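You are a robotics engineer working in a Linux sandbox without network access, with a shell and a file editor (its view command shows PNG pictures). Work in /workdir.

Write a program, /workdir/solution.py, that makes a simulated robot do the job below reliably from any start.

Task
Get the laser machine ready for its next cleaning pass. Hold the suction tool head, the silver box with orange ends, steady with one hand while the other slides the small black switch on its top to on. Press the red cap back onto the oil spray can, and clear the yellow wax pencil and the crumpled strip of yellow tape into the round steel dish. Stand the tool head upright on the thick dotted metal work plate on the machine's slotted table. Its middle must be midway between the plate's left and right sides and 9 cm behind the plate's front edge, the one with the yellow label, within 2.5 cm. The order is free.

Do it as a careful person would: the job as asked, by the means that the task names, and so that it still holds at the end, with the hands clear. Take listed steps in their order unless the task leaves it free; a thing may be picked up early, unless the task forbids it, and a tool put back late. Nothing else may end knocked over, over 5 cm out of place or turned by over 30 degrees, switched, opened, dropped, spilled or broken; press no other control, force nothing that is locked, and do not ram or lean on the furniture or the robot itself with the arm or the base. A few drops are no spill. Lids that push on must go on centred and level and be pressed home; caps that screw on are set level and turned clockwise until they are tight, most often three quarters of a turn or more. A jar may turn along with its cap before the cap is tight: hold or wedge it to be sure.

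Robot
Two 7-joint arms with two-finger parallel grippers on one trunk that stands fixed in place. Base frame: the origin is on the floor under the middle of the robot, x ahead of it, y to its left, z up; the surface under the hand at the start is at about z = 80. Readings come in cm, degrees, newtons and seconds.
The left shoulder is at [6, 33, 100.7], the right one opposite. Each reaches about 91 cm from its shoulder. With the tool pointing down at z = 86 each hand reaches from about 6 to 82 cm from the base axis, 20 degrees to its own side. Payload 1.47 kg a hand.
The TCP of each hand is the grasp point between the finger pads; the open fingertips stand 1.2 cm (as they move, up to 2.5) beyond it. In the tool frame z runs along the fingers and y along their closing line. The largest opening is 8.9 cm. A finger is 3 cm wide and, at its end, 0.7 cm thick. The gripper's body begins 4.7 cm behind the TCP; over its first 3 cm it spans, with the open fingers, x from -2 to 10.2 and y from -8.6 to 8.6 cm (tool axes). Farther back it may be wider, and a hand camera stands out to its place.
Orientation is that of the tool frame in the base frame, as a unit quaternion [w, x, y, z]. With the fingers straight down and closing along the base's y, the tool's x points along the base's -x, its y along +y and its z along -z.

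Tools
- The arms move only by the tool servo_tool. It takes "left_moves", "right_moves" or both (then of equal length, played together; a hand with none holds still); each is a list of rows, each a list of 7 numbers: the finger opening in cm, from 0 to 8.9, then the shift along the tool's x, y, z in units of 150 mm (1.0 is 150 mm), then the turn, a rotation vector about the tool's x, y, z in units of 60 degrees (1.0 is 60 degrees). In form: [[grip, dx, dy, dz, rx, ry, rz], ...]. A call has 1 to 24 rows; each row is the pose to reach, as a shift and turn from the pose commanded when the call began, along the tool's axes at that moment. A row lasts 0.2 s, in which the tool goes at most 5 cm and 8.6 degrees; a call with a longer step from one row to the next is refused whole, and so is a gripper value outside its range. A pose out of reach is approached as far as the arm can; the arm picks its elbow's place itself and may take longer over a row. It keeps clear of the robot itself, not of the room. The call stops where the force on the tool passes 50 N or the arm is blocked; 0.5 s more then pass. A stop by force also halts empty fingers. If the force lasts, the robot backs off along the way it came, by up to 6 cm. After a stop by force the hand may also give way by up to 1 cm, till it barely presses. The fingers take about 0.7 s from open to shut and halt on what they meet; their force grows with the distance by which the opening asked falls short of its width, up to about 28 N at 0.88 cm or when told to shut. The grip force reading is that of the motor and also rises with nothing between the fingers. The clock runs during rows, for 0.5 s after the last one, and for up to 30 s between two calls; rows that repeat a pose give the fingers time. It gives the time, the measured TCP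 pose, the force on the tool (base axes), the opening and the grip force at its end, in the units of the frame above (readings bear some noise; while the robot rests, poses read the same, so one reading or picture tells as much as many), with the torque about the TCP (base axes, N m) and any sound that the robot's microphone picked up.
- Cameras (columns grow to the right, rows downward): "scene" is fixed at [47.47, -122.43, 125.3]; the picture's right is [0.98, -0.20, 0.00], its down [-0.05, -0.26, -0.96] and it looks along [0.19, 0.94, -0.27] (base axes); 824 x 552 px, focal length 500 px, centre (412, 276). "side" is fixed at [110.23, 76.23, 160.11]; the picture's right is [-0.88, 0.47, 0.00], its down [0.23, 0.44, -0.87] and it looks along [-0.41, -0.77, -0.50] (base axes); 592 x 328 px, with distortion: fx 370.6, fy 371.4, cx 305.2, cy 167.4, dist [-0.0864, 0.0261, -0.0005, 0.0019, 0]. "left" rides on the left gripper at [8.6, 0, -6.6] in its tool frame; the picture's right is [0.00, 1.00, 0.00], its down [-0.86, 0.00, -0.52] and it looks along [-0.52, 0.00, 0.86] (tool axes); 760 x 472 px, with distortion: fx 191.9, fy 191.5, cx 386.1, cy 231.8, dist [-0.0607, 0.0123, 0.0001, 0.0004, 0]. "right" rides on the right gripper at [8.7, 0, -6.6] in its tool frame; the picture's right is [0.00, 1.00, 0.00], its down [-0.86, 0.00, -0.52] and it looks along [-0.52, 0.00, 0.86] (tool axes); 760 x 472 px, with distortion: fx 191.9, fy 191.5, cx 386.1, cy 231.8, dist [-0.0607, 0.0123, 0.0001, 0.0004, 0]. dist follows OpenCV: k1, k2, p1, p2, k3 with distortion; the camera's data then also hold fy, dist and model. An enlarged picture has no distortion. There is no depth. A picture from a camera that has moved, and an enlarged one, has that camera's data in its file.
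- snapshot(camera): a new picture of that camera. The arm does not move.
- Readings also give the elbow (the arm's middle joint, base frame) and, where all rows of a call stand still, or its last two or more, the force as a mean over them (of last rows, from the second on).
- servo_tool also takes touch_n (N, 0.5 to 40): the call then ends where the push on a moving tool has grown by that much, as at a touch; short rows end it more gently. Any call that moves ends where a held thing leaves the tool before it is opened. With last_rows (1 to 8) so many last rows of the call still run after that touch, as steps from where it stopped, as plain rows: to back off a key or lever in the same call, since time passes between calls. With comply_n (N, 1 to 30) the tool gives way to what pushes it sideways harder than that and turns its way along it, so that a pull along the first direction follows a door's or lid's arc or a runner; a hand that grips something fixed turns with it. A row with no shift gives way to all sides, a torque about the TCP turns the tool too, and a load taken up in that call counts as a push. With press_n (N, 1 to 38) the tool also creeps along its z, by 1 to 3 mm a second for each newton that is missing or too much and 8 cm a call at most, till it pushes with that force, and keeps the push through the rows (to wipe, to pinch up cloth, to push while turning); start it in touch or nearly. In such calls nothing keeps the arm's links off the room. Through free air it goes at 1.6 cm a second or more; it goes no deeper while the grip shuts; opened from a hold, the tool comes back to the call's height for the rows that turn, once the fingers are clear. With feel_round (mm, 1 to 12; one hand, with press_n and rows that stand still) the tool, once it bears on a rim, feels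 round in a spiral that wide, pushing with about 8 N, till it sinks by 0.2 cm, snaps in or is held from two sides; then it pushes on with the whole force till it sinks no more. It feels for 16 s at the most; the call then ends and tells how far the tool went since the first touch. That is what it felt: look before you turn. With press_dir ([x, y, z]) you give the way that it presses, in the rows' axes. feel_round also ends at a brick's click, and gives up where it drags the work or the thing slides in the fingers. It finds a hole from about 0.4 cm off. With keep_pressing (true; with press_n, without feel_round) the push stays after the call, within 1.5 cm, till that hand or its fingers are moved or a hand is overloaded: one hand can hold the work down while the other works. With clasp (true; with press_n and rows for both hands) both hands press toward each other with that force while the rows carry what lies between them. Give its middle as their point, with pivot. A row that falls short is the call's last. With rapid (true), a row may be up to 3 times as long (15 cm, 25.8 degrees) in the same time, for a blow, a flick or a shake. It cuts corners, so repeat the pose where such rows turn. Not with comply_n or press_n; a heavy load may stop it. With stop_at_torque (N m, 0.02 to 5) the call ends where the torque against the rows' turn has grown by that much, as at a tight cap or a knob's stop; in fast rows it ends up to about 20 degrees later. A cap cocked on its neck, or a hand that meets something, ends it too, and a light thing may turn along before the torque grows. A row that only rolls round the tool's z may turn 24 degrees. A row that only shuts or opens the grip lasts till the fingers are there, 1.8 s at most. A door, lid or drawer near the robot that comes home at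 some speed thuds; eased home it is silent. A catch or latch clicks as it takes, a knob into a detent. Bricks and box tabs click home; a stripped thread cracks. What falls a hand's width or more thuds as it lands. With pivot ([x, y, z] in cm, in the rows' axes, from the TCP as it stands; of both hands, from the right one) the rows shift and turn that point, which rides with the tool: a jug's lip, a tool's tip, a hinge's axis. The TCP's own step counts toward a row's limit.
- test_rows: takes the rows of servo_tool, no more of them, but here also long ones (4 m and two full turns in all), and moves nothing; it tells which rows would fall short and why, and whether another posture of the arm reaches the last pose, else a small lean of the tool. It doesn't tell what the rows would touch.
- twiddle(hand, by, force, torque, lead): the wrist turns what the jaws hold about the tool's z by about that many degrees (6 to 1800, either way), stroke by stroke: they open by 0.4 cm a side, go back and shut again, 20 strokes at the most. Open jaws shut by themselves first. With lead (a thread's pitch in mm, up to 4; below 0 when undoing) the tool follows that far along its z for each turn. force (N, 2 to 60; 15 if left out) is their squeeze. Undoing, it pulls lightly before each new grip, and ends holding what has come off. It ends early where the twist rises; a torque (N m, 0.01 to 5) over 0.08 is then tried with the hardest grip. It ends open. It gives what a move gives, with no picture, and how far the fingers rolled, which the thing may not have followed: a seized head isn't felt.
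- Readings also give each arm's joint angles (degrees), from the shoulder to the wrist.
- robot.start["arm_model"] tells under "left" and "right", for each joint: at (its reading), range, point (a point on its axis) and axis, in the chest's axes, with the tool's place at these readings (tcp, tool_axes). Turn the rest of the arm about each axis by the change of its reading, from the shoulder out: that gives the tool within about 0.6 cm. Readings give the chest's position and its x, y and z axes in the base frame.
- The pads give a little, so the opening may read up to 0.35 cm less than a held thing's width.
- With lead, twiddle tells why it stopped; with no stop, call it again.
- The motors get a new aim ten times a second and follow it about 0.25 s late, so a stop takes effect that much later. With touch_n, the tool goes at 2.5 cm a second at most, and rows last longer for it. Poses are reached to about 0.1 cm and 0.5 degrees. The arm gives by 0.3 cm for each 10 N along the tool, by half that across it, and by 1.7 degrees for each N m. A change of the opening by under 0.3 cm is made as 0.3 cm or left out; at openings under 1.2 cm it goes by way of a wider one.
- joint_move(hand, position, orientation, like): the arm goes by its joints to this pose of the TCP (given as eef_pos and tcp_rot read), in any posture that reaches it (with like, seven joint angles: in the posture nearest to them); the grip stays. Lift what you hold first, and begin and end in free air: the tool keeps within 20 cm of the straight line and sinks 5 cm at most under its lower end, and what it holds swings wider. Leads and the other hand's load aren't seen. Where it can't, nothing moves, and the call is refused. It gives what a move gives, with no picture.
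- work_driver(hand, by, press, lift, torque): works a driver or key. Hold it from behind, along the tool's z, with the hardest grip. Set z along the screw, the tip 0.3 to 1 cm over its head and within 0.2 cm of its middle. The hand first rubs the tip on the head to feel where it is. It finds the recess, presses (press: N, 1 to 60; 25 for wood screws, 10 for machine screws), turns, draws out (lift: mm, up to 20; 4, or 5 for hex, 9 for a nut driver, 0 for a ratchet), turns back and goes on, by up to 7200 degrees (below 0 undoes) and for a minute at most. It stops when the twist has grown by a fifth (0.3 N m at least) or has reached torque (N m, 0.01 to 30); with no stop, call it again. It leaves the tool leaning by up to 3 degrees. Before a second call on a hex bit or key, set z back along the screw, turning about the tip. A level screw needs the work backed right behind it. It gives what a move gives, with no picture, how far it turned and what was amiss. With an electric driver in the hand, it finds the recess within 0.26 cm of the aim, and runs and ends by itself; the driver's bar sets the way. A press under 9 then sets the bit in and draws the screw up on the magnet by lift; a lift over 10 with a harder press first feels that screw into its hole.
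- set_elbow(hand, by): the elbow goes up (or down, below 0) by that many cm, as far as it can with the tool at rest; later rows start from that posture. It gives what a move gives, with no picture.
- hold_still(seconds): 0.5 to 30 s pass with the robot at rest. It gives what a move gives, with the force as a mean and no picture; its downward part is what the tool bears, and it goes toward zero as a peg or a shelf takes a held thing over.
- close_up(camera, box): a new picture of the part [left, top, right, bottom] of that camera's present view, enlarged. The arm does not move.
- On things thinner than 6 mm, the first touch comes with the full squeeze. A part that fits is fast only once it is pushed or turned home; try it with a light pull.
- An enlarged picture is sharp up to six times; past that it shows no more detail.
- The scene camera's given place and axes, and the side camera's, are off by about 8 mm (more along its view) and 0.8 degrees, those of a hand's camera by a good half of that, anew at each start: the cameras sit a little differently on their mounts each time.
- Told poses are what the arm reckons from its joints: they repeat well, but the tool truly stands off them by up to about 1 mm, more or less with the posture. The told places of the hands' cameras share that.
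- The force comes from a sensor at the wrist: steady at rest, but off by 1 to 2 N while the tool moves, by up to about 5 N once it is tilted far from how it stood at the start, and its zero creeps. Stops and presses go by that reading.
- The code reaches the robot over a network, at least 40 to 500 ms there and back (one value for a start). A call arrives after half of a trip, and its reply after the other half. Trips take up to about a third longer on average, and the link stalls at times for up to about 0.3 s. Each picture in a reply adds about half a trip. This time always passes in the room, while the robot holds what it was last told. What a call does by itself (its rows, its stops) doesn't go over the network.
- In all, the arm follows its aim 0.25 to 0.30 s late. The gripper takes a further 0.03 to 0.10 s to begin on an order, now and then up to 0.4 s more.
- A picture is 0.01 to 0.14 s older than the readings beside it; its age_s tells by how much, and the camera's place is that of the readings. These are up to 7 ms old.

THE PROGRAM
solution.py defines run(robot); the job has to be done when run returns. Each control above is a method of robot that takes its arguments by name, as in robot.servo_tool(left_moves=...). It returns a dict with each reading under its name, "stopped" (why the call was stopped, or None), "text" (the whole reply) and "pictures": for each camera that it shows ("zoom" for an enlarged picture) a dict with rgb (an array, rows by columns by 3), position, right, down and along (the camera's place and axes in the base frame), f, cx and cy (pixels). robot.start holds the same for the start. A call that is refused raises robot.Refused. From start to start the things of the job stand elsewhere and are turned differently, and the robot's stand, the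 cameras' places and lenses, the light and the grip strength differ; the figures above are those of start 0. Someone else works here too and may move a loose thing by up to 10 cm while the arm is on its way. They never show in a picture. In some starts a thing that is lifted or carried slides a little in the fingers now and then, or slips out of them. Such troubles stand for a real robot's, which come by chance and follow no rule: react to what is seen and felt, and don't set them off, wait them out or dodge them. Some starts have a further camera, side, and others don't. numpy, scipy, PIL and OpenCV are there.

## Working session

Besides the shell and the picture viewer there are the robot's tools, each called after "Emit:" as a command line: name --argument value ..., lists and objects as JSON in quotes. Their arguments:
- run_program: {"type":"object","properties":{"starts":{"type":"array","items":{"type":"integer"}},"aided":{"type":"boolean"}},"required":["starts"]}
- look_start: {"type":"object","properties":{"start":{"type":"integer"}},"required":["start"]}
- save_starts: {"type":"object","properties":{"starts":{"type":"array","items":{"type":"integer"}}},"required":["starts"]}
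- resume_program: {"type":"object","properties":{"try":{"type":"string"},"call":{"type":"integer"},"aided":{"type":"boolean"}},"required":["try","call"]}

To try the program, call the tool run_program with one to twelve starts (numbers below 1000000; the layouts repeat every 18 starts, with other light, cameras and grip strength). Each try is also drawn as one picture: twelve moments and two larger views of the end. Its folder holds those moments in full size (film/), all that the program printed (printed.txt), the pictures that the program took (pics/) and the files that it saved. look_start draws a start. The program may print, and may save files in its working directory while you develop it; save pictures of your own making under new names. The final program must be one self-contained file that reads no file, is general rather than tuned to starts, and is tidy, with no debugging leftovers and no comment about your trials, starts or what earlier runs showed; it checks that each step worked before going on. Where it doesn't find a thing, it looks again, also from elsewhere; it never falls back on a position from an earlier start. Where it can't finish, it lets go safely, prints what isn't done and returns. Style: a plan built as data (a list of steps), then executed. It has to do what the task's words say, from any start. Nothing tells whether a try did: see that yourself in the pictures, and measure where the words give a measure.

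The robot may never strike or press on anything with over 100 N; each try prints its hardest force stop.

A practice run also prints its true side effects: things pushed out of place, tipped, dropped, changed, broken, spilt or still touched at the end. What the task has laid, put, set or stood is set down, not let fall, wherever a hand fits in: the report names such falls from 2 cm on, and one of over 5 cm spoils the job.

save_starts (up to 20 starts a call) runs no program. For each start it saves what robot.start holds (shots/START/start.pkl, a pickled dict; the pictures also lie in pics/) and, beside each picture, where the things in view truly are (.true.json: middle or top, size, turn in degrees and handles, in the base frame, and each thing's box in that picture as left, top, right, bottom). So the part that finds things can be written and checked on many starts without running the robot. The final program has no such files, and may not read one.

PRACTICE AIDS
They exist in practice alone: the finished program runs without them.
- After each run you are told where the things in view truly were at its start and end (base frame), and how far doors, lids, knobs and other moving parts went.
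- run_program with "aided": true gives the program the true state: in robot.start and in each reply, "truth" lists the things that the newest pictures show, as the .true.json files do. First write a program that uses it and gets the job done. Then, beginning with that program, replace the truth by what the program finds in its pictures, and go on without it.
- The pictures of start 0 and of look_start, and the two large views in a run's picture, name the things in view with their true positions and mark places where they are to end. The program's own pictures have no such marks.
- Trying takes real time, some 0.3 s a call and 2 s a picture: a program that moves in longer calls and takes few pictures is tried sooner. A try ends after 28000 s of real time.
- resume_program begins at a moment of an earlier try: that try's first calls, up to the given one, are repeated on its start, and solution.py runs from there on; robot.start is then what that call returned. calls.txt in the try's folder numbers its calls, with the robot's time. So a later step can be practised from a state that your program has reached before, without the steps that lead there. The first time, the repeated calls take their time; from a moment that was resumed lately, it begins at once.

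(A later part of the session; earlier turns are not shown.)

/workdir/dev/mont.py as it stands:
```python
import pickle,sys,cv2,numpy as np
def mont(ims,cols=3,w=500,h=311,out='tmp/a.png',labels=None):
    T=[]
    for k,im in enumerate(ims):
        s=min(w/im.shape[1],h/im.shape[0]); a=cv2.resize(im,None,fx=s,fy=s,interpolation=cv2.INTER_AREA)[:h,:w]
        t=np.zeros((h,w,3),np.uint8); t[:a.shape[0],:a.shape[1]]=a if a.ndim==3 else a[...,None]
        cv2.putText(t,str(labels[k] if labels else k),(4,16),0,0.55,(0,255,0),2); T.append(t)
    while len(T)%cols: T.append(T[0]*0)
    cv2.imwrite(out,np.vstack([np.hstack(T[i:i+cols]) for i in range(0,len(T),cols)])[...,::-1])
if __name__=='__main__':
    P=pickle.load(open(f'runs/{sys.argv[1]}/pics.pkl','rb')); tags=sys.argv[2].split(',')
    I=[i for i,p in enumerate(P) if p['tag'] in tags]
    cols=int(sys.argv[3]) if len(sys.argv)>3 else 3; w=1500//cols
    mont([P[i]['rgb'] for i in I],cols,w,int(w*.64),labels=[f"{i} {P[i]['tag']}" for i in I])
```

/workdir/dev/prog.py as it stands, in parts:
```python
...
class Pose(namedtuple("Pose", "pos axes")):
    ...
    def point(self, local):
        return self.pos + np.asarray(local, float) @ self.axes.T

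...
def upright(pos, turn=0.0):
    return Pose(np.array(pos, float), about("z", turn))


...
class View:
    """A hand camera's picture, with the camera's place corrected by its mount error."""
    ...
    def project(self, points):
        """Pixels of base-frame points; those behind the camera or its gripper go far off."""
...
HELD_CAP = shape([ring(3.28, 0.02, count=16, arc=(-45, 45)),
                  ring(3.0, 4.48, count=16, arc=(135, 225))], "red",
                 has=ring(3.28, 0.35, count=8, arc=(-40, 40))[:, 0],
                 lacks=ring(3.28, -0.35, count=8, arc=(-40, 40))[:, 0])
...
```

```bash
cd /workdir; grep -n "pic[0-9]*$" runs/009_start0/log.txt | tail -12 | tr '\n' ' '; grep "^#17[34] \|^#156 " runs/009_start0/log.txt; cat > tmp/v1.py <<'E'
import sys; sys.path.insert(0,'dev')
from prog import *
import pickle
from mont import mont
P=pickle.load(open('runs/009_start0/pics.pkl','rb')); M=pickle.load(open('data/mount0.pkl','rb'))
N={p['n']:p for p in P}
v=View(N[323],M['left']); print(N[323]['truth']['lid'])
im=v.rgb.copy()
for pose,c in ((upright((48.84,21.2,98.7),-39.8),(0,255,0)),(upright((48.56,21.46,98.06),-39.8),(0,128,255))):
    for q in v.project(pose.point(HELD_CAP.strokes[:,0])): cv2.circle(im,tuple(q.round().astype(int)),2,c,-1)
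mont([im,N[174]['rgb'],N[156]['rgb'],N[329]['rgb']],2,760,473)
E
python3 tmp/v1.py
```

```text
372:#272 snapshot right pic70 388:#285 snapshot right pic71 391:#287 snapshot right pic72 401:#295 snapshot right pic73 403:#296 snapshot right pic74 421:#311 snapshot left pic75 424:#313 snapshot left pic76 432:#319 snapshot left pic77 434:#320 close_up left pic78 437:#322 snapshot left pic79 438:#323 close_up left pic80 445:#329 snapshot left pic81 #156 snapshot right pic50
#173 snapshot right pic53
#174 snapshot right pic54
([48.9, 21.1, 101.0], -91.0, 0)
```

View /workdir/tmp/a.png

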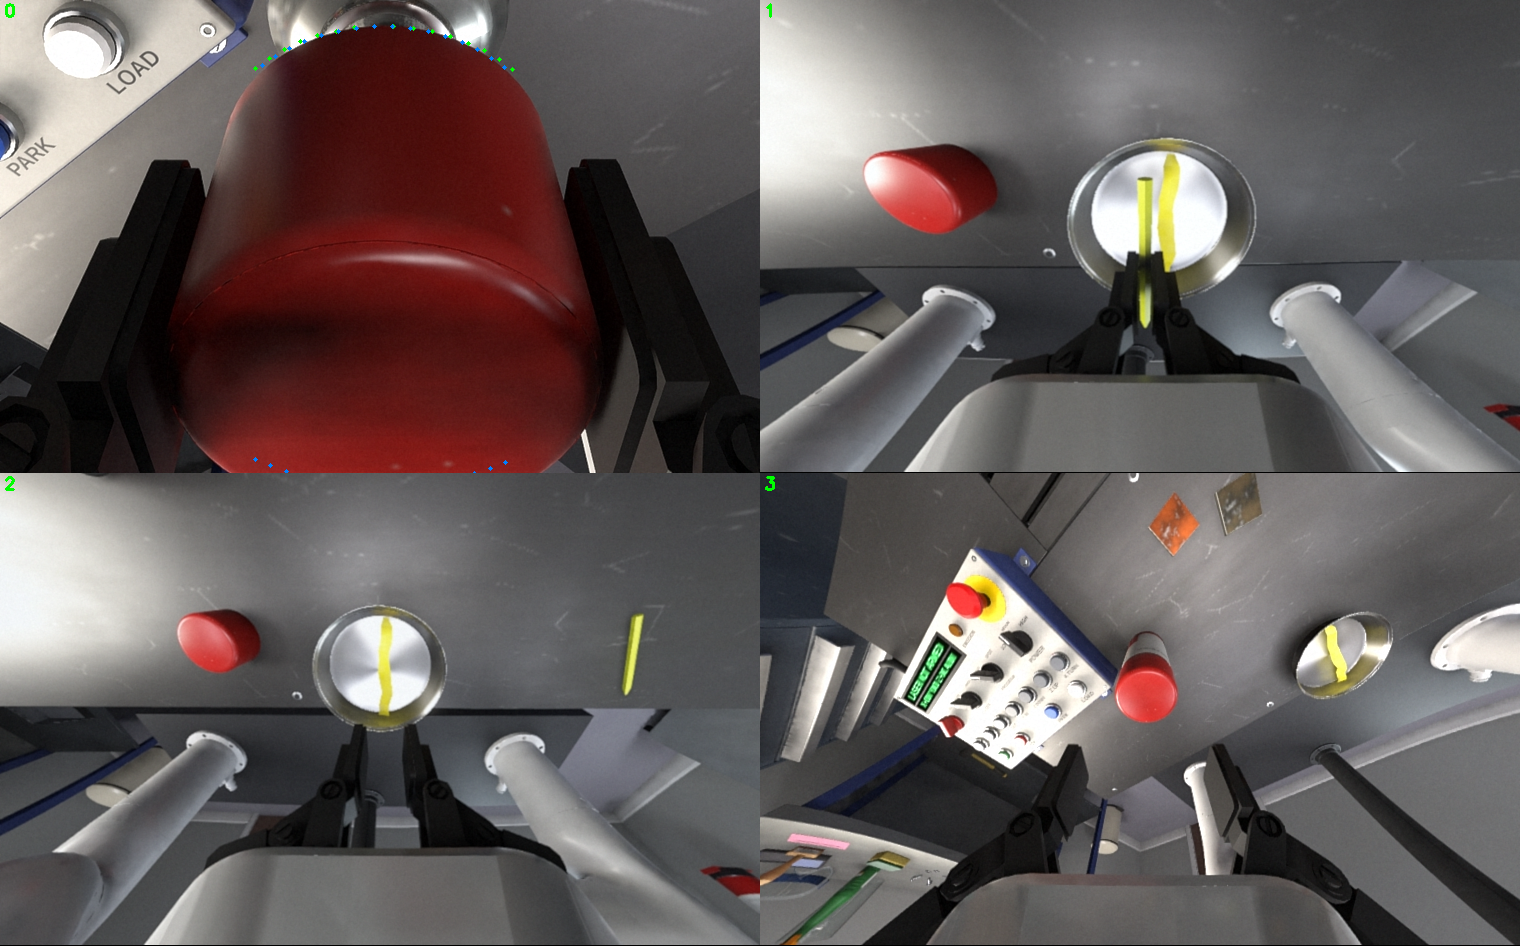

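```bash
cd /workdir && cat dev/build.sh && wc -l dev/p*.py && cat dev/p1_geometry.py dev/p2_vision.py
```

```text
#!/bin/bash
cd /workdir/dev; cat p1_*.py p2_*.py p3_*.py $(ls p4_*.py p5_*.py 2>/dev/null) > prog.py
   114 dev/p1_geometry.py
   324 dev/p2_vision.py
   224 dev/p3_arms.py
   241 dev/p4_planning.py
   434 dev/p5_job.py
     9 dev/plot.py
    13 dev/probe.py
  1337 dev/prog.py
  2696 total
"""Gets the laser machine ready for its next cleaning pass.

Lengths are in cm and angles in degrees, in the base frame; joint angles are in radians.
"""
from collections import namedtuple
from copy import copy
from functools import cached_property, partial
from itertools import combinations, product

import cv2
import numpy as np
from scipy.optimize import least_squares
from scipy.spatial import cKDTree
from scipy.spatial.transform import Rotation


class Trouble(Exception):
    """A step did not go as planned."""


# ---------------------------------------------------------------- geometry

UP = np.array([0.0, 0.0, 1.0])


def norm(v):
    return np.linalg.norm(v, axis=-1)


def unit(v):
    return np.asarray(v, float) / np.maximum(norm(v), 1e-9)[..., None]


def wrap(angle, period=360.0):
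    return (angle + period / 2) % period - period / 2


def bearing(v):
    return float(np.degrees(np.arctan2(v[1], v[0])))


def about(axis, angle):
    return Rotation.from_euler(axis, angle, degrees=True).as_matrix()


class Pose(namedtuple("Pose", "pos axes")):
    """A place and three axes (the columns of a rotation matrix)."""

    def __matmul__(self, other):
        return Pose(self.point(other.pos), self.axes @ other.axes)

    def point(self, local):
        return self.pos + np.asarray(local, float) @ self.axes.T

    def local(self, point):
        return (np.asarray(point, float) - self.pos) @ self.axes

    def inverse(self):
        return Pose(self.local(np.zeros(3)), self.axes.T)

    def shifted(self, by):
        return Pose(self.pos + by, self.axes)

    def backed(self, by):
        return self.shifted(-by * self.axes[:, 2])

    def at_height(self, z):
        return self.shifted((z - self.pos[2]) * UP)

    def toward(self, other, part):
        turn = Rotation.from_matrix(self.axes.T @ other.axes).as_rotvec()
        return Pose(self.pos + part * (other.pos - self.pos),
                    self.axes @ Rotation.from_rotvec(part * turn).as_matrix())

    def gap(self, other):
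        """The distance and the angle to another pose."""
        angle = Rotation.from_matrix(self.axes.T @ other.axes).magnitude()
        return float(norm(other.pos - self.pos)), float(np.degrees(angle))

    @property
    def turn(self):
        return bearing(self.axes[:, 1]) - 90.0


def upright(pos, turn=0.0):
    return Pose(np.array(pos, float), about("z", turn))


def tool_pose(pos, heading, lean=0.0):
    """Fingers down, camera on the side of the heading; a lean tips the fingers that way."""
    axes = about("z", heading) @ about("y", -lean) @ np.diag([1.0, -1.0, -1.0])
    return Pose(np.array(pos, float), axes)


def path_through(poses, step=8.0, turn=25.0):
    """The given poses with evenly spaced ones between them."""
    path = [poses[0]]
    for a, b in zip(poses, poses[1:]):
        n = int(np.ceil(max(*np.divide(a.gap(b), (step, turn)), 1)))
        path += [a.toward(b, k / n) for k in range(1, n + 1)]
    return path


# An upright column: a rectangle of these half sides, grown by the radius, up to its top.
Block = namedtuple("Block", "pose half radius top")


def distance_to_block(points, block):
    across = norm(np.maximum(np.abs(block.pose.local(points)[..., :2]) - block.half, 0))
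    across, above = across - block.radius, points[..., 2] - block.top
    outside = np.hypot(np.maximum(across, 0), np.maximum(above, 0))
    return outside + np.minimum(np.maximum(across, above), 0)


# ---------------------------------------------------------------- pictures

HUES = {"red": (1.0, 10.0), "orange": (35.0, 10.0), "yellow": (61.0, 13.0)}
GRIPPER_SLOPE = 0.72  # below this slope of its rays a hand camera sees the gripper's body


class View:
    """A hand camera's picture, with the camera's place corrected by its mount error."""

    def __init__(self, picture, mount):
        self.rgb = np.ascontiguousarray(picture["rgb"])
        self.focal = np.array([picture["f"], picture.get("fy", picture["f"])])
        self.centre = np.array([picture["cx"], picture["cy"]]) - 0.5
        self.dist = np.array(picture.get("dist", np.zeros(5)), float)
        axes = np.column_stack([picture["right"], picture["down"], picture["along"]])
        self.told = Pose(np.array(picture["position"], float),
                         Rotation.from_matrix(axes).as_matrix())
        self.size = np.array(self.rgb.shape[1::-1])
        self.layers = {}
        self.remount(mount)

    def remount(self, mount):
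        self.pose = self.told @ Pose(mount[:3], Rotation.from_rotvec(mount[3:]).as_matrix())

    def project(self, points):
        """Pixels of base-frame points; those behind the camera or its gripper go far off."""
        x, y, z = np.moveaxis(self.pose.local(points).astype(np.float32), -1, 0)
        hidden = (z < 0.3 * np.hypot(x, y)) | (y > GRIPPER_SLOPE * z)
        z = np.where(hidden, np.inf, z)
        x, y = x / z, y / z
        if self.dist.any():
            k1, k2, p1, p2, k3 = self.dist.tolist()
            r2 = x * x + y * y
            gain = 1 + r2 * (k1 + r2 * (k2 + r2 * k3))
            x, y = (x * gain + 2 * p1 * x * y + p2 * (r2 + 2 * x * x),
                    y * gain + 2 * p2 * x * y + p1 * (r2 + 2 * y * y))
        pixels = (np.stack([x, y], -1) * self.focal + self.centre).astype(np.float32)
        pixels[hidden] = -1e4
        return pixels

    def shows(self, points, border=4):
        pixels = self.project(points)
        return ((pixels > border) & (pixels < self.size - border)).all(-1)

    def rays(self, pixels):
        flat = ((np.asarray(pixels, float) - self.centre) / self.focal).reshape(-1, 1, 2)
        flat = cv2.undistortPointsIter(flat, np.eye(3), self.dist, None, None,
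                                       (cv2.TERM_CRITERIA_COUNT, 20, 0))[:, 0]
        return unit(np.column_stack([flat, np.ones(len(flat))])) @ self.pose.axes.T

    @cached_property
    def hsv(self):
        """Hue, saturation and value, white-balanced on the picture's grey parts."""
        rgb = cv2.GaussianBlur(self.rgb.astype(np.float32), (0, 0), 0.6)
        some = rgb[::4, ::4].reshape(-1, 3)
        top = some.max(1)
        grey = some[(top > 35) & (top < 235) & (some.min(1) > 0.65 * top)]
        if len(grey) > 200:
            rgb /= np.median(grey / grey.mean(1, keepdims=True), axis=0)
        return cv2.cvtColor(rgb / 255, cv2.COLOR_RGB2HSV)

    def colour(self, name):
        hue, saturation, value = np.moveaxis(self.hsv, -1, 0)
        middle, spread = HUES[name]
        return (np.clip((spread - np.abs(wrap(hue - middle))) / 4 + 0.5, 0, 1)
                * np.clip((saturation - 0.22) / 0.2, 0, 1)
                * np.clip((value - 0.08) / 0.08, 0, 1)).astype(np.float32)

    def edges(self):
        """Each pixel's edge strength (0 to 1) and direction, as a double-angle vector."""
        sigma = 0.7 if self.dist.any() else 1.2
        smooth = cv2.GaussianBlur(self.rgb.astype(np.float32), (0, 0), sigma)
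        gx, gy = cv2.Sobel(smooth, -1, 1, 0) / 8, cv2.Sobel(smooth, -1, 0, 1) / 8
        xx, yy, xy = (gx * gx).mean(2), (gy * gy).mean(2), (gx * gy).mean(2)
        slope = np.sqrt(xx + yy) + 1e-3
        return np.dstack([xx - yy, 2 * xy]) / (slope * (slope + 6))[..., None]

    def sample(self, name, pixels, blur=0.0):
        """Reads the edge layer or a colour layer at a table of pixels."""
        if (name, 0.0) not in self.layers:
            self.layers[name, 0.0] = self.edges() if name == "edges" else self.colour(name)
        if (name, blur) not in self.layers:
            self.layers[name, blur] = cv2.GaussianBlur(self.layers[name, 0.0], (0, 0), blur)
        return cv2.remap(self.layers[name, blur], np.ascontiguousarray(pixels), None,
                         cv2.INTER_LINEAR)


# ---------------------------------------------------------------- camera calibration

def find_features(view):
    """SIFT features of the view, unrolled about the vertical; rays in the camera's axes."""
    size, scale = 900, 440.0

    def directions(row, column):
        x, y = (row - size / 2) / scale, (column - size / 2) / scale
        return unit(np.stack([2 * x, 2 * y, x * x + y * y - 1], -1))

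    pixels = view.project(view.pose.pos + 20 * directions(*np.mgrid[:size, :size]))
    seen = ((pixels > 8) & (pixels < view.size - 8)).all(-1).astype(np.uint8)
    grey = cv2.remap(cv2.cvtColor(view.rgb, cv2.COLOR_RGB2GRAY), pixels, None, cv2.INTER_CUBIC)
    sift = cv2.SIFT_create(2500, contrastThreshold=0.012, enable_precise_upscale=True)
    points, codes = sift.detectAndCompute(grey, cv2.erode(seen, np.ones((11, 11), np.uint8)))
    if len(points) < 10:
        raise Trouble("a hand camera shows next to nothing")
    column, row = np.array([p.pt for p in points]).T
    return directions(row, column) @ view.pose.axes, codes


def calibrate(views):
    """Finds how the camera really sits on its hand, and the points in space that it saw."""
    features = [find_features(view) for view in views]
    matches = []
    for i, j in combinations(range(len(views)), 2):
        if norm(views[i].pose.pos - views[j].pose.pos) > 4:
            for best, second in cv2.BFMatcher().knnMatch(features[i][1], features[j][1], 2):
                if best.distance < 0.88 * second.distance:
                    matches.append((i, j, features[i][0][best.queryIdx],
                                    features[j][0][best.trainIdx]))
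    if len(matches) < 100:
        raise Trouble("the views have too little in common to calibrate a camera")
    first, second, rays_a, rays_b = map(np.array, zip(*matches))

    def sight_lines(mount):
        for view in views:
            view.remount(mount)
        pos, axes = map(np.array, zip(*(view.pose for view in views)))
        return (pos[first], np.einsum("nij,nj->ni", axes[first], rays_a),
                pos[second], np.einsum("nij,nj->ni", axes[second], rays_b))

    def miss(mount):
        pa, a, pb, b = sight_lines(mount)
        na, nb = np.cross(unit(pb - pa), a), np.cross(unit(pb - pa), b)
        return (na * b).sum(1) / np.hypot(norm(na), norm(nb))

    mount, likely = np.zeros(6), np.array([1.0, 1.0, 1.0, 0.02, 0.02, 0.02])
    for gate, noise in ((0.05, 0.008), (0.012, 0.002), (0.005, 0.001)):
        good = np.abs(miss(mount)) < gate
        mount = least_squares(lambda m: np.r_[miss(m)[good] / noise, m / likely], mount,
                              loss="cauchy", x_scale=likely).x
    good = np.abs(miss(mount)) < 0.003
    if good.sum() < 60:
        raise Trouble("the views do not agree on how a camera sits")
    pa, a, pb, b = (part[good] for part in sight_lines(mount))
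    across = np.cross(a, b)
    depth = (np.cross(pb - pa, b) * across).sum(1) / np.maximum(norm(across), 1e-6) ** 2
    return mount, (pa + depth[:, None] * a)[(depth > 8) & (norm(across) > 0.12)]


# ---------------------------------------------------------------- what the things look like

def ring(radius, z, centre=(0.0, 0.0), count=32, arc=(0, 360)):
    """Short strokes round a level circle, or along an arc of it."""
    angle = np.radians(np.linspace(*arc, 2 * count + 1)[1::2, None] + [-0.5, 0.5])
    return np.stack([centre[0] + radius * np.cos(angle), centre[1] + radius * np.sin(angle),
                     np.full_like(angle, z)], -1)


def line(a, b, count):
    """Short strokes along a straight edge."""
    part = (np.arange(count)[:, None] + [0.48, 0.52]) / count
    return np.asarray(a, float) + part[..., None] * np.subtract(b, a)


# Strokes lie on a thing's edges; spots are points that have (+1) or lack (-1) its colour.
Shape = namedtuple("Shape", "strokes colour spots weights")


def shape(strokes, colour=None, has=(), lacks=()):
    weights = [1 / len(has) for _ in has] + [-1 / len(lacks) for _ in lacks]
    return Shape(np.concatenate(strokes), colour, np.array([*has, *lacks]), np.array(weights))


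# The tool head: its origin is under its middle, y runs to the end with the ribbed stub.
STUB = np.array([0.17, 5.6, 0.0])
STUB_WIDTH, HEAD_HEIGHT, BODY_HEIGHT = 4.1, 19.4, 12.5
SWITCH = np.array([-0.25, -7.8, BODY_HEIGHT])
SWITCH_HALF, SWITCH_TRAVEL = 0.8, 0.9
END_PROFILE = [(-3.15, 11.2), (-2.4, 12.45), (-1.0, 12.7), (0.6, 12.7), (2.0, 12.1), (3.0, 10.4)]
HEAD = shape(
    [ring(1.76, HEAD_HEIGHT, STUB, 20), ring(2.04, 19.08, STUB, 20), ring(2.52, 12.95, STUB, 16)]
    + [line((-1.1, y, 12.35), (0.55, y, 12.35), 2)
       for slot in range(-2, 3) for y in -3.0 + 0.8 * slot + np.array([-0.17, 0.17])]
    + [line((a[0], y, a[1]), (b[0], y, b[1]), 1)
       for a, b in zip(END_PROFILE, END_PROFILE[1:]) for y in (-11.15, -10.3, 10.3, 11.15)],
    "orange",
    has=[(x, y, z) for x, z in END_PROFILE for y in (-10.75, 10.75)]
    + list(ring(2.35, 13.2, STUB, 6)[:, 0]),
    lacks=[(0, y, BODY_HEIGHT) for y in (-8, -5, -2, 1)] + [STUB + HEAD_HEIGHT * UP])
SLIDER = shape([line((-0.5, y, 0.45), (0.5, y, 0.45), 5) for y in (-0.85, 0.85)]
               + [line((x, -0.6, 0.45), (x, 0.6, 0.45), 3) for x in (-0.7, 0.7)])

CAN_RADIUS, CAN_HEIGHT, CAP_SEAT = 3.3, 16.2, 13.0
CAN = shape([ring(0.76, 15.98, count=12), ring(1.32, 14.94, count=16), ring(1.6, 14.94, count=20),
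             ring(3.22, 12.62, count=36), ring(3.3, 0.4, count=12)])

CAP_HEIGHT = 4.55
CAP = shape([ring(3.17, 4.3), ring(3.28, 0.05, count=16)], "red",
            has=[*ring(2.4, 4.4, count=10)[:, 0], *ring(2.6, 0.8, count=10)[:, 0]],
            lacks=ring(5.2, 2.3, count=12)[:, 0])
HELD_CAP = shape([ring(3.28, 0.02, count=16, arc=(-45, 45)),
                  ring(3.0, 4.48, count=16, arc=(135, 225))], "red",
                 has=ring(3.28, 0.35, count=8, arc=(-40, 40))[:, 0],
                 lacks=ring(3.28, -0.35, count=8, arc=(-40, 40))[:, 0])

DISH_RADIUS, DISH_HEIGHT, DISH_FLOOR = 7.5, 4.2, 1.4
DISH = shape([ring(7.5, DISH_HEIGHT, count=36), ring(6.28, DISH_FLOOR, count=36)])

# The work plate: its origin is midway along its front edge, level with the dotted top; x runs back.
PLATE_HEIGHT, PLATE_HALF = 14.0, 16.0
LABEL = np.array([0.0, -0.9, -2.8])
PLATE = shape(
    [line((6, y, 0), (40, y, 0), 16) for y in (-15.85, 15.85)]
    + [line((0, y, -1.55), (4, y, -1.55), 3) for y in (-PLATE_HALF, PLATE_HALF)]
    + [line((x, -15, z), (x, 15, z), 10) for x, z in ((0, -3.8), (0, -1.55), (5.85, 0))]
    + [ring(r, 0, (2.55, y), 8) for r in (0.95, 1.4) for y in (-13.7, 13.7)],
    "yellow",
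    has=[LABEL + (0, y, z) for y in (-2.2, 0, 2.2) for z in (-0.45, 0.45)],
    lacks=[LABEL + (0, y, z) for y, z in ((-4.2, 0), (4.2, 0), (0, -2.2), (0, 2.2))])


# ---------------------------------------------------------------- finding things

def match(model, views, pos, turn, blur=0.0, edge_weight=1.0):
    """How well the shape fits the views at each of these places and turns (1 is very well)."""
    scores = np.zeros(len(pos))
    for start in range(0, len(pos), 5000):
        part = slice(start, start + 5000)
        axes = about("z", turn[part, None]).transpose(0, 2, 1)
        if edge_weight:
            ends = model.strokes.reshape(-1, 3) @ axes + pos[part, None]
        if model.colour:
            spots = model.spots @ axes + pos[part, None]
        for view in views:
            if edge_weight:
                pixels = view.project(ends)
                tx, ty = np.moveaxis(unit(pixels[:, 1::2] - pixels[:, ::2]), -1, 0)
                edge = view.sample("edges", (pixels[:, ::2] + pixels[:, 1::2]) / 2, blur)
                along = edge[..., 0] * (ty * ty - tx * tx) - edge[..., 1] * 2 * tx * ty
                scores[part] += edge_weight * along.mean(1)
            if model.colour:
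                scores[part] += view.sample(model.colour, view.project(spots), blur) @ model.weights
    return scores / len(views)


def search(model, views, guess, span, step, keep=1, **how):
    """The best poses on a grid of x, y and turn about the guess, each with its score."""
    ticks = [size * np.arange(-round(reach / size), round(reach / size) + 1)
             for reach, size in zip(span, (step[0], step[0], step[1]))]
    grid = np.stack(np.meshgrid(*ticks), -1).reshape(-1, 3)
    pos, turn = guess.pos + grid * (1, 1, 0), guess.turn + grid[:, 2]
    scores, found = match(model, views, pos, turn, **how), []
    for _ in range(keep):
        best = scores.argmax()
        found.append((scores[best], upright(pos[best], turn[best])))
        scores[(norm(pos - pos[best]) < 2.5) & (np.abs(wrap(turn - turn[best])) < 30)] = -9
    return found


def polish(model, views, guess, step, turns):
    """Closes in on the best pose near the guess; gives its score and the pose."""
    for size, blur in ((step, 1.0), (step / 3, 0.0), (step / 9, 0.0)):
        span = (3 * size, 3 * size, 12 * size * turns)
        (score, guess), = search(model, views, guess, span, (size, 4 * size), blur=blur)
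    return score, guess


def locate(model, views, guess, span):
    """Looks for the shape within the span (x, y, turn) of the guess; gives score and pose."""
    if model.colour:
        rough = search(model, views, guess, span, (0.9, 8.0), 4, blur=1.5, edge_weight=0)
    else:
        rough = search(model, views, guess, span, (0.5, 8.0), 4, blur=1.2)
    return max((polish(model, views, pose, 0.3, span[2] > 0) for _, pose in rough),
               key=lambda found: found[0])


def locate_held_cap(view, guess):
    """Where the cap sits between the fingers; the guess's x points to the camera's side."""
    shifts = flat_grid((2.0, 2.0), 0.04).reshape(-1, 3)[:, (0, 2, 1)]
    pos = guess.point(shifts)
    scores = match(HELD_CAP, [view], pos, np.full(len(pos), guess.turn), blur=1.0)
    best = (scores - 0.05 * norm(shifts)).argmax()
    return scores[best], upright(pos[best], guess.turn)


STRIP_HALF, STRIP_HEIGHT = 6.2, 0.4
Strip = namedtuple("Strip", "pose length width")  # the pose's x runs along the strip


def flat_grid(reach, cell):
    return np.stack(np.meshgrid(*(np.arange(-r, r, cell) for r in reach), [0.0]), -1)[:, :, 0]


def find_strips(views, plane, reach):
    """Long thin yellow things that lie in the plane, within reach (x, y) of its origin."""
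    cell = 0.12
    grid = flat_grid(reach, cell)
    places, yellow, weights = plane.point(grid), 0.0, 1e-9
    for view in views:
        weight = view.shows(places) / norm(places - view.pose.pos) ** 2
        yellow += weight * view.sample("yellow", view.project(places))
        weights += weight
    yellow = (yellow / weights > 0.55).astype(np.uint8)
    count, labels = cv2.connectedComponents(cv2.dilate(yellow, np.ones((5, 5), np.uint8)))
    ways, strips = about("z", np.arange(0, 180, 3.0)[:, None])[:, :, 1], []
    for label in range(1, count):
        points = grid[(labels == label) & (yellow > 0)]
        for _ in range(2):
            if len(points) * cell ** 2 < 3:
                break
            some = points[::len(points) // 300 + 1]
            offsets = some @ ways.T
            votes = np.maximum(1 - np.abs(offsets[::4, None] - offsets) / 1.2, 0).sum(1)
            seed, way = np.unravel_index(votes.argmax(), votes.shape)
            on = np.abs(points @ ways[way] - offsets[::4][seed, way]) < 1.3
            middle = points[on].mean(0)
            along = np.linalg.svd(points[on] - middle, full_matrices=False)[2][0]
            low, high = np.percentile((points[on] - middle) @ along, (0.1, 99.9))
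            pose = plane @ upright(middle + (low + high) / 2 * along, bearing(along))
            strips.append(Strip(pose, high - low + cell, on.sum() * cell ** 2 / (high - low + cell)))
            points = points[~on]
    return [strip for strip in strips if 0.3 < strip.width < 2.8]
```

```bash
cd /workdir && cat dev/p3_arms.py
```

```text
# ---------------------------------------------------------------- arms

OPEN = 8.9
CAMERA = np.array([8.65, 0.0, -6.6])
GRIPPER_BODY = np.array([  # balls (x, y, z, radius) in the tool's axes
    (0, -3.2, -7, 2.5), (0, 0, -7, 2.5), (0, 3.2, -7, 2.5), (0, -1.8, -11, 3.4), (0, 1.8, -11, 3.4),
    (0, 0, -15, 4), (0, 0, -20, 4.5), (0, 0, -25, 5), (-4, 0, -10.5, 2.5), (6, 0, -10.5, 1.2),
    (9.2, 0, -7.6, 2.2)])


def tip_reach(opening):
    """How far the fingertips stand beyond the TCP."""
    return float(np.interp(opening, (0, 2, 3, 5, 7, OPEN), (2.4, 2.47, 2.44, 2.23, 1.8, 1.45)))


def gripper_balls(opening):
    half, tip = opening / 2, tip_reach(opening)
    finger = np.array([(-1, half + 0.35, tip - 0.5, 0.5), (1, half + 0.35, tip - 0.5, 0.5),
                       (0, half + 0.5, tip - 2, 1.2), (0, half + 1, tip - 4, 1.4),
                       (0, 0.45 * half + 4.6, -5.5, 1.8)])
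    return np.vstack([finger, finger * (1, -1, 1, 1), GRIPPER_BODY])


def swept(balls, poses):
    """The balls, carried through the poses."""
    return np.vstack([np.column_stack([pose.point(balls[:, :3]), balls[:, 3]])
                      for pose in path_through(poses, 3.0)])


def distance_between(balls, others):
    apart = norm(balls[:, None, :3] - others[:, :3]) - balls[:, None, 3] - others[:, 3]
    return float(apart.min())


class Chain:
    """An arm's kinematics; each method works on a table of postures at once."""

    def __init__(self, model, chest):
        self.zero, self.limits = np.radians(model["at"]), np.radians(model["range"])
        self.points = chest.point(model["point"])
        self.axes = unit(model["axis"]) @ chest.axes.T
        axes = Rotation.from_matrix(np.array(model["tool_axes"]).T).as_matrix()
        self.tool = chest @ Pose(np.array(model["tcp"]), axes)
        self.skews = [np.cross(np.eye(3), axis) for axis in self.axes]
        wrist = self.tool.local(self.points[4])
        self.wrist = -wrist[2]
        self.length = (norm(self.points[3] - self.points[1]) + norm(self.points[4] - self.points[3])
                       + norm(wrist[:2]))

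    def forward(self, postures):
        """The tool's place and axes, and each joint's place and axis."""
        turn, shift, points, axes = np.eye(3)[None], np.zeros((len(postures), 3)), [], []
        for point, axis, skew, angle in zip(self.points, self.axes, self.skews,
                                            (postures - self.zero).T[..., None, None]):
            points.append(turn @ point + shift)
            turn = turn @ (np.eye(3) + np.sin(angle) * skew + (1 - np.cos(angle)) * (skew @ skew))
            axes.append(turn @ axis)
            shift = points[-1] - turn @ point
        return (turn @ self.tool.pos + shift, turn @ self.tool.axes,
                np.stack(points, 1), np.stack(axes, 1))

    def solve(self, pose, postures, settle=0):
        """Brings postures to the pose, untwisting the arm for `settle` rounds; tells which arrive."""
        low, high = self.limits.T + np.radians([[5], [-5]])
        for turn in range(settle + 40):
            pos, axes, points, joints = self.forward(postures)
            error = np.hstack([(pose.pos - pos) / 30,
                               Rotation.from_matrix(pose.axes @ axes.transpose(0, 2, 1)).as_rotvec()])
            if turn >= settle and np.abs(error).max() < 5e-4:
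                break
            slopes = np.concatenate([np.cross(joints, pos[:, None] - points) / 30, joints], 2)
            pull = -0.3 * postures * (0, 0, 1, 0, 0.5, 0, 0.1) * (turn < settle)
            rest = error - np.einsum("nji,nj->ni", slopes, pull)
            gram = slopes.transpose(0, 2, 1) @ slopes + 1e-3 * np.eye(6)
            change = pull + (slopes @ np.linalg.solve(gram, rest[..., None]))[..., 0]
            change /= np.maximum(1, np.abs(change).max(1, keepdims=True) / 0.4)
            postures = np.clip(postures + change, low, high)
        return postures, norm(error) < 4e-3

    def follow(self, path, posture=None):
        """The easiest run of postures along the path, from this posture or any; None if none."""
        if posture is None:
            aim = bearing(path[0].pos - self.points[0]) * np.sign(self.axes[0, 2])
            scatter = np.random.default_rng(0).normal(size=(12, 7)) * (30, 20, 30, 25, 35, 40, 80)
            postures, arrived = self.solve(path[0], np.radians(scatter + (aim, 0, 0, 90, 0, 70, 0)), 25)
            tracks = postures[arrived, None]
        else:
            tracks = posture[None, None]
        for pose in path[1:]:
            if len(tracks):
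                postures, arrived = self.solve(pose, tracks[:, -1], 10)
                arrived &= np.abs(postures - tracks[:, -1]).max(1) < 1.2
                tracks = np.concatenate([tracks, postures[:, None]], 1)[arrived]
        return min(tracks, key=lambda track: self.strain(track).max(), default=None)

    def strain(self, postures):
        """Grows with a twisted arm and with joints near their ends."""
        room = np.minimum(postures - self.limits[:, 0], self.limits[:, 1] - postures)
        return (postures ** 2 @ (0.05, 0, 1, 0, 0.5, 0, 0.1)
                + 10 * (np.maximum(0.5 - room, 0) ** 2).sum(1))

    def balls(self, posture):
        """The upper arm, forearm and wrist as balls."""
        joints = self.forward(posture[None])[2][0]
        centres = np.vstack([np.linspace(joints[1], joints[2], 5),
                             np.linspace(joints[3], joints[4], 6), joints[6]])
        return np.column_stack([centres, np.full(len(centres), 5.5)])

    def pose(self, posture):
        pos, axes, _, _ = self.forward(posture[None])
        return Pose(pos[0], axes[0])


class Hand:
    """One arm with its gripper and camera."""

    def __init__(self, robot, name):
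        self.robot, self.name, self.reply = robot, name, robot.start
        chest = Pose(np.array(robot.start["chest position"]), np.array(robot.start["chest axes"]).T)
        self.chain = Chain(robot.start["arm_model"][name], chest)
        self.shoulder = self.chain.points[0]
        self.side = np.sign(self.shoulder[1])
        self.pillar = Block(upright(self.shoulder), (0, 0), 7.5, self.shoulder[2] + 6)
        self.opening, self.mount = OPEN, np.zeros(6)
        self.rest = self.posture_for(
            tool_pose(self.shoulder + (14, 25 * self.side, 12), 60 * self.side))
        self.raised = self.posture_for(tool_pose(self.shoulder + (30, 0, 25), 0))

    def posture_for(self, pose):
        track = self.chain.follow([pose])
        if track is None:
            raise Trouble(f"the {self.name} arm does not reach {pose.pos.round()}")
        return track[0]

    def read(self, what):
        return np.array(self.reply[f"{self.name}_{what}"], float)

    @property
    def pose(self):
        w, x, y, z = self.read("tcp_rot")
        return Pose(self.read("eef_pos"), Rotation.from_quat([x, y, z, w]).as_matrix())

    @property
    def posture(self):
        return np.radians(self.read("joint angles"))

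    @property
    def width(self):
        return float(self.read("grip_width"))

    def stretch(self, pose):
        """How far the wrist is from the shoulder at this pose, as a part of the arm's length."""
        return float(norm(pose.backed(self.chain.wrist).pos - self.shoulder)) / self.chain.length

    def balls(self, posture=None):
        posture = self.posture if posture is None else posture
        return np.vstack([self.chain.balls(posture),
                          swept(gripper_balls(self.opening), [self.chain.pose(posture)])])

    def holds(self):
        return self.width > self.opening + 0.25

    def rows(self, poses):
        rows, here = [], self.pose
        for pose in poses:
            turn = Rotation.from_matrix(here.axes.T @ pose.axes).as_rotvec(degrees=True)
            rows.append([self.opening, *(here.local(pose.pos) / 15).tolist(), *(turn / 60).tolist()])
        return {f"{self.name}_moves": rows}

    def can_follow(self, poses):
        return "every row is in reach" in self.robot.test_rows(**self.rows(poses))["text"]

    def servo(self, goal, step, **options):
        """Goes straight toward the goal; tells why it stopped on the way, if it did."""
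        while True:
            path = path_through([self.pose, goal], step, 7.0)[1:]
            self.reply = self.robot.servo_tool(**self.rows(path[:24]), **options)
            if self.reply["stopped"] or len(path) <= 24:
                return self.reply["stopped"]

    def move(self, goal, step=3.5, **options):
        """A straight move that has to arrive."""
        stopped = self.servo(goal, step, **options)
        distance, angle = self.pose.gap(goal)
        if stopped or distance > 1.0 or angle > 4.0:
            raise Trouble(f"the {self.name} hand did not arrive: {stopped or 'out of reach'}")

    def feel(self, goal, force, step=0.3):
        """A slow move that ends at a touch; tells whether there was one."""
        stopped = self.servo(goal, step, touch_n=force)
        if stopped and "force" not in stopped:
            raise Trouble(f"the {self.name} hand was {stopped}")
        return bool(stopped)

    def grip(self, opening):
        if opening != self.opening:
            self.opening = float(opening)
            self.reply = self.robot.servo_tool(**self.rows([self.pose]))

    def swing(self, posture):
        """Goes by the joints to the posture, in stages short enough to keep to that way."""
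        stages = int(np.ceil(np.abs(posture - self.posture).max() / np.radians(70)))
        for stage in np.linspace(self.posture, posture, stages + 1)[1:]:
            pose = self.chain.pose(stage)
            x, y, z, w = Rotation.from_matrix(pose.axes).as_quat().tolist()
            self.reply = self.robot.joint_move(hand=self.name, position=pose.pos.tolist(),
                                               orientation=[w, x, y, z],
                                               like=np.degrees(stage).tolist())
            if self.reply["stopped"]:
                raise Trouble(f"the {self.name} hand was {self.reply['stopped']}")

    def snapshot(self):
        return View(self.robot.snapshot(camera=self.name)["pictures"][self.name], self.mount)

    def close_up(self, wide, points):
        """An enlarged picture of the part of the wide view that holds these points."""
        pixels = wide.project(points)[wide.shows(points, 0)]
        if not len(pixels):
            raise Trouble(f"the {self.name} camera does not point at its target")
        box = np.r_[np.maximum(pixels.min(0) - 10, 0), np.minimum(pixels.max(0) + 10, wide.size)]
        reply = self.robot.close_up(camera=self.name, box=box.round().astype(int).tolist())
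        return View(reply["pictures"]["zoom"], self.mount)
```

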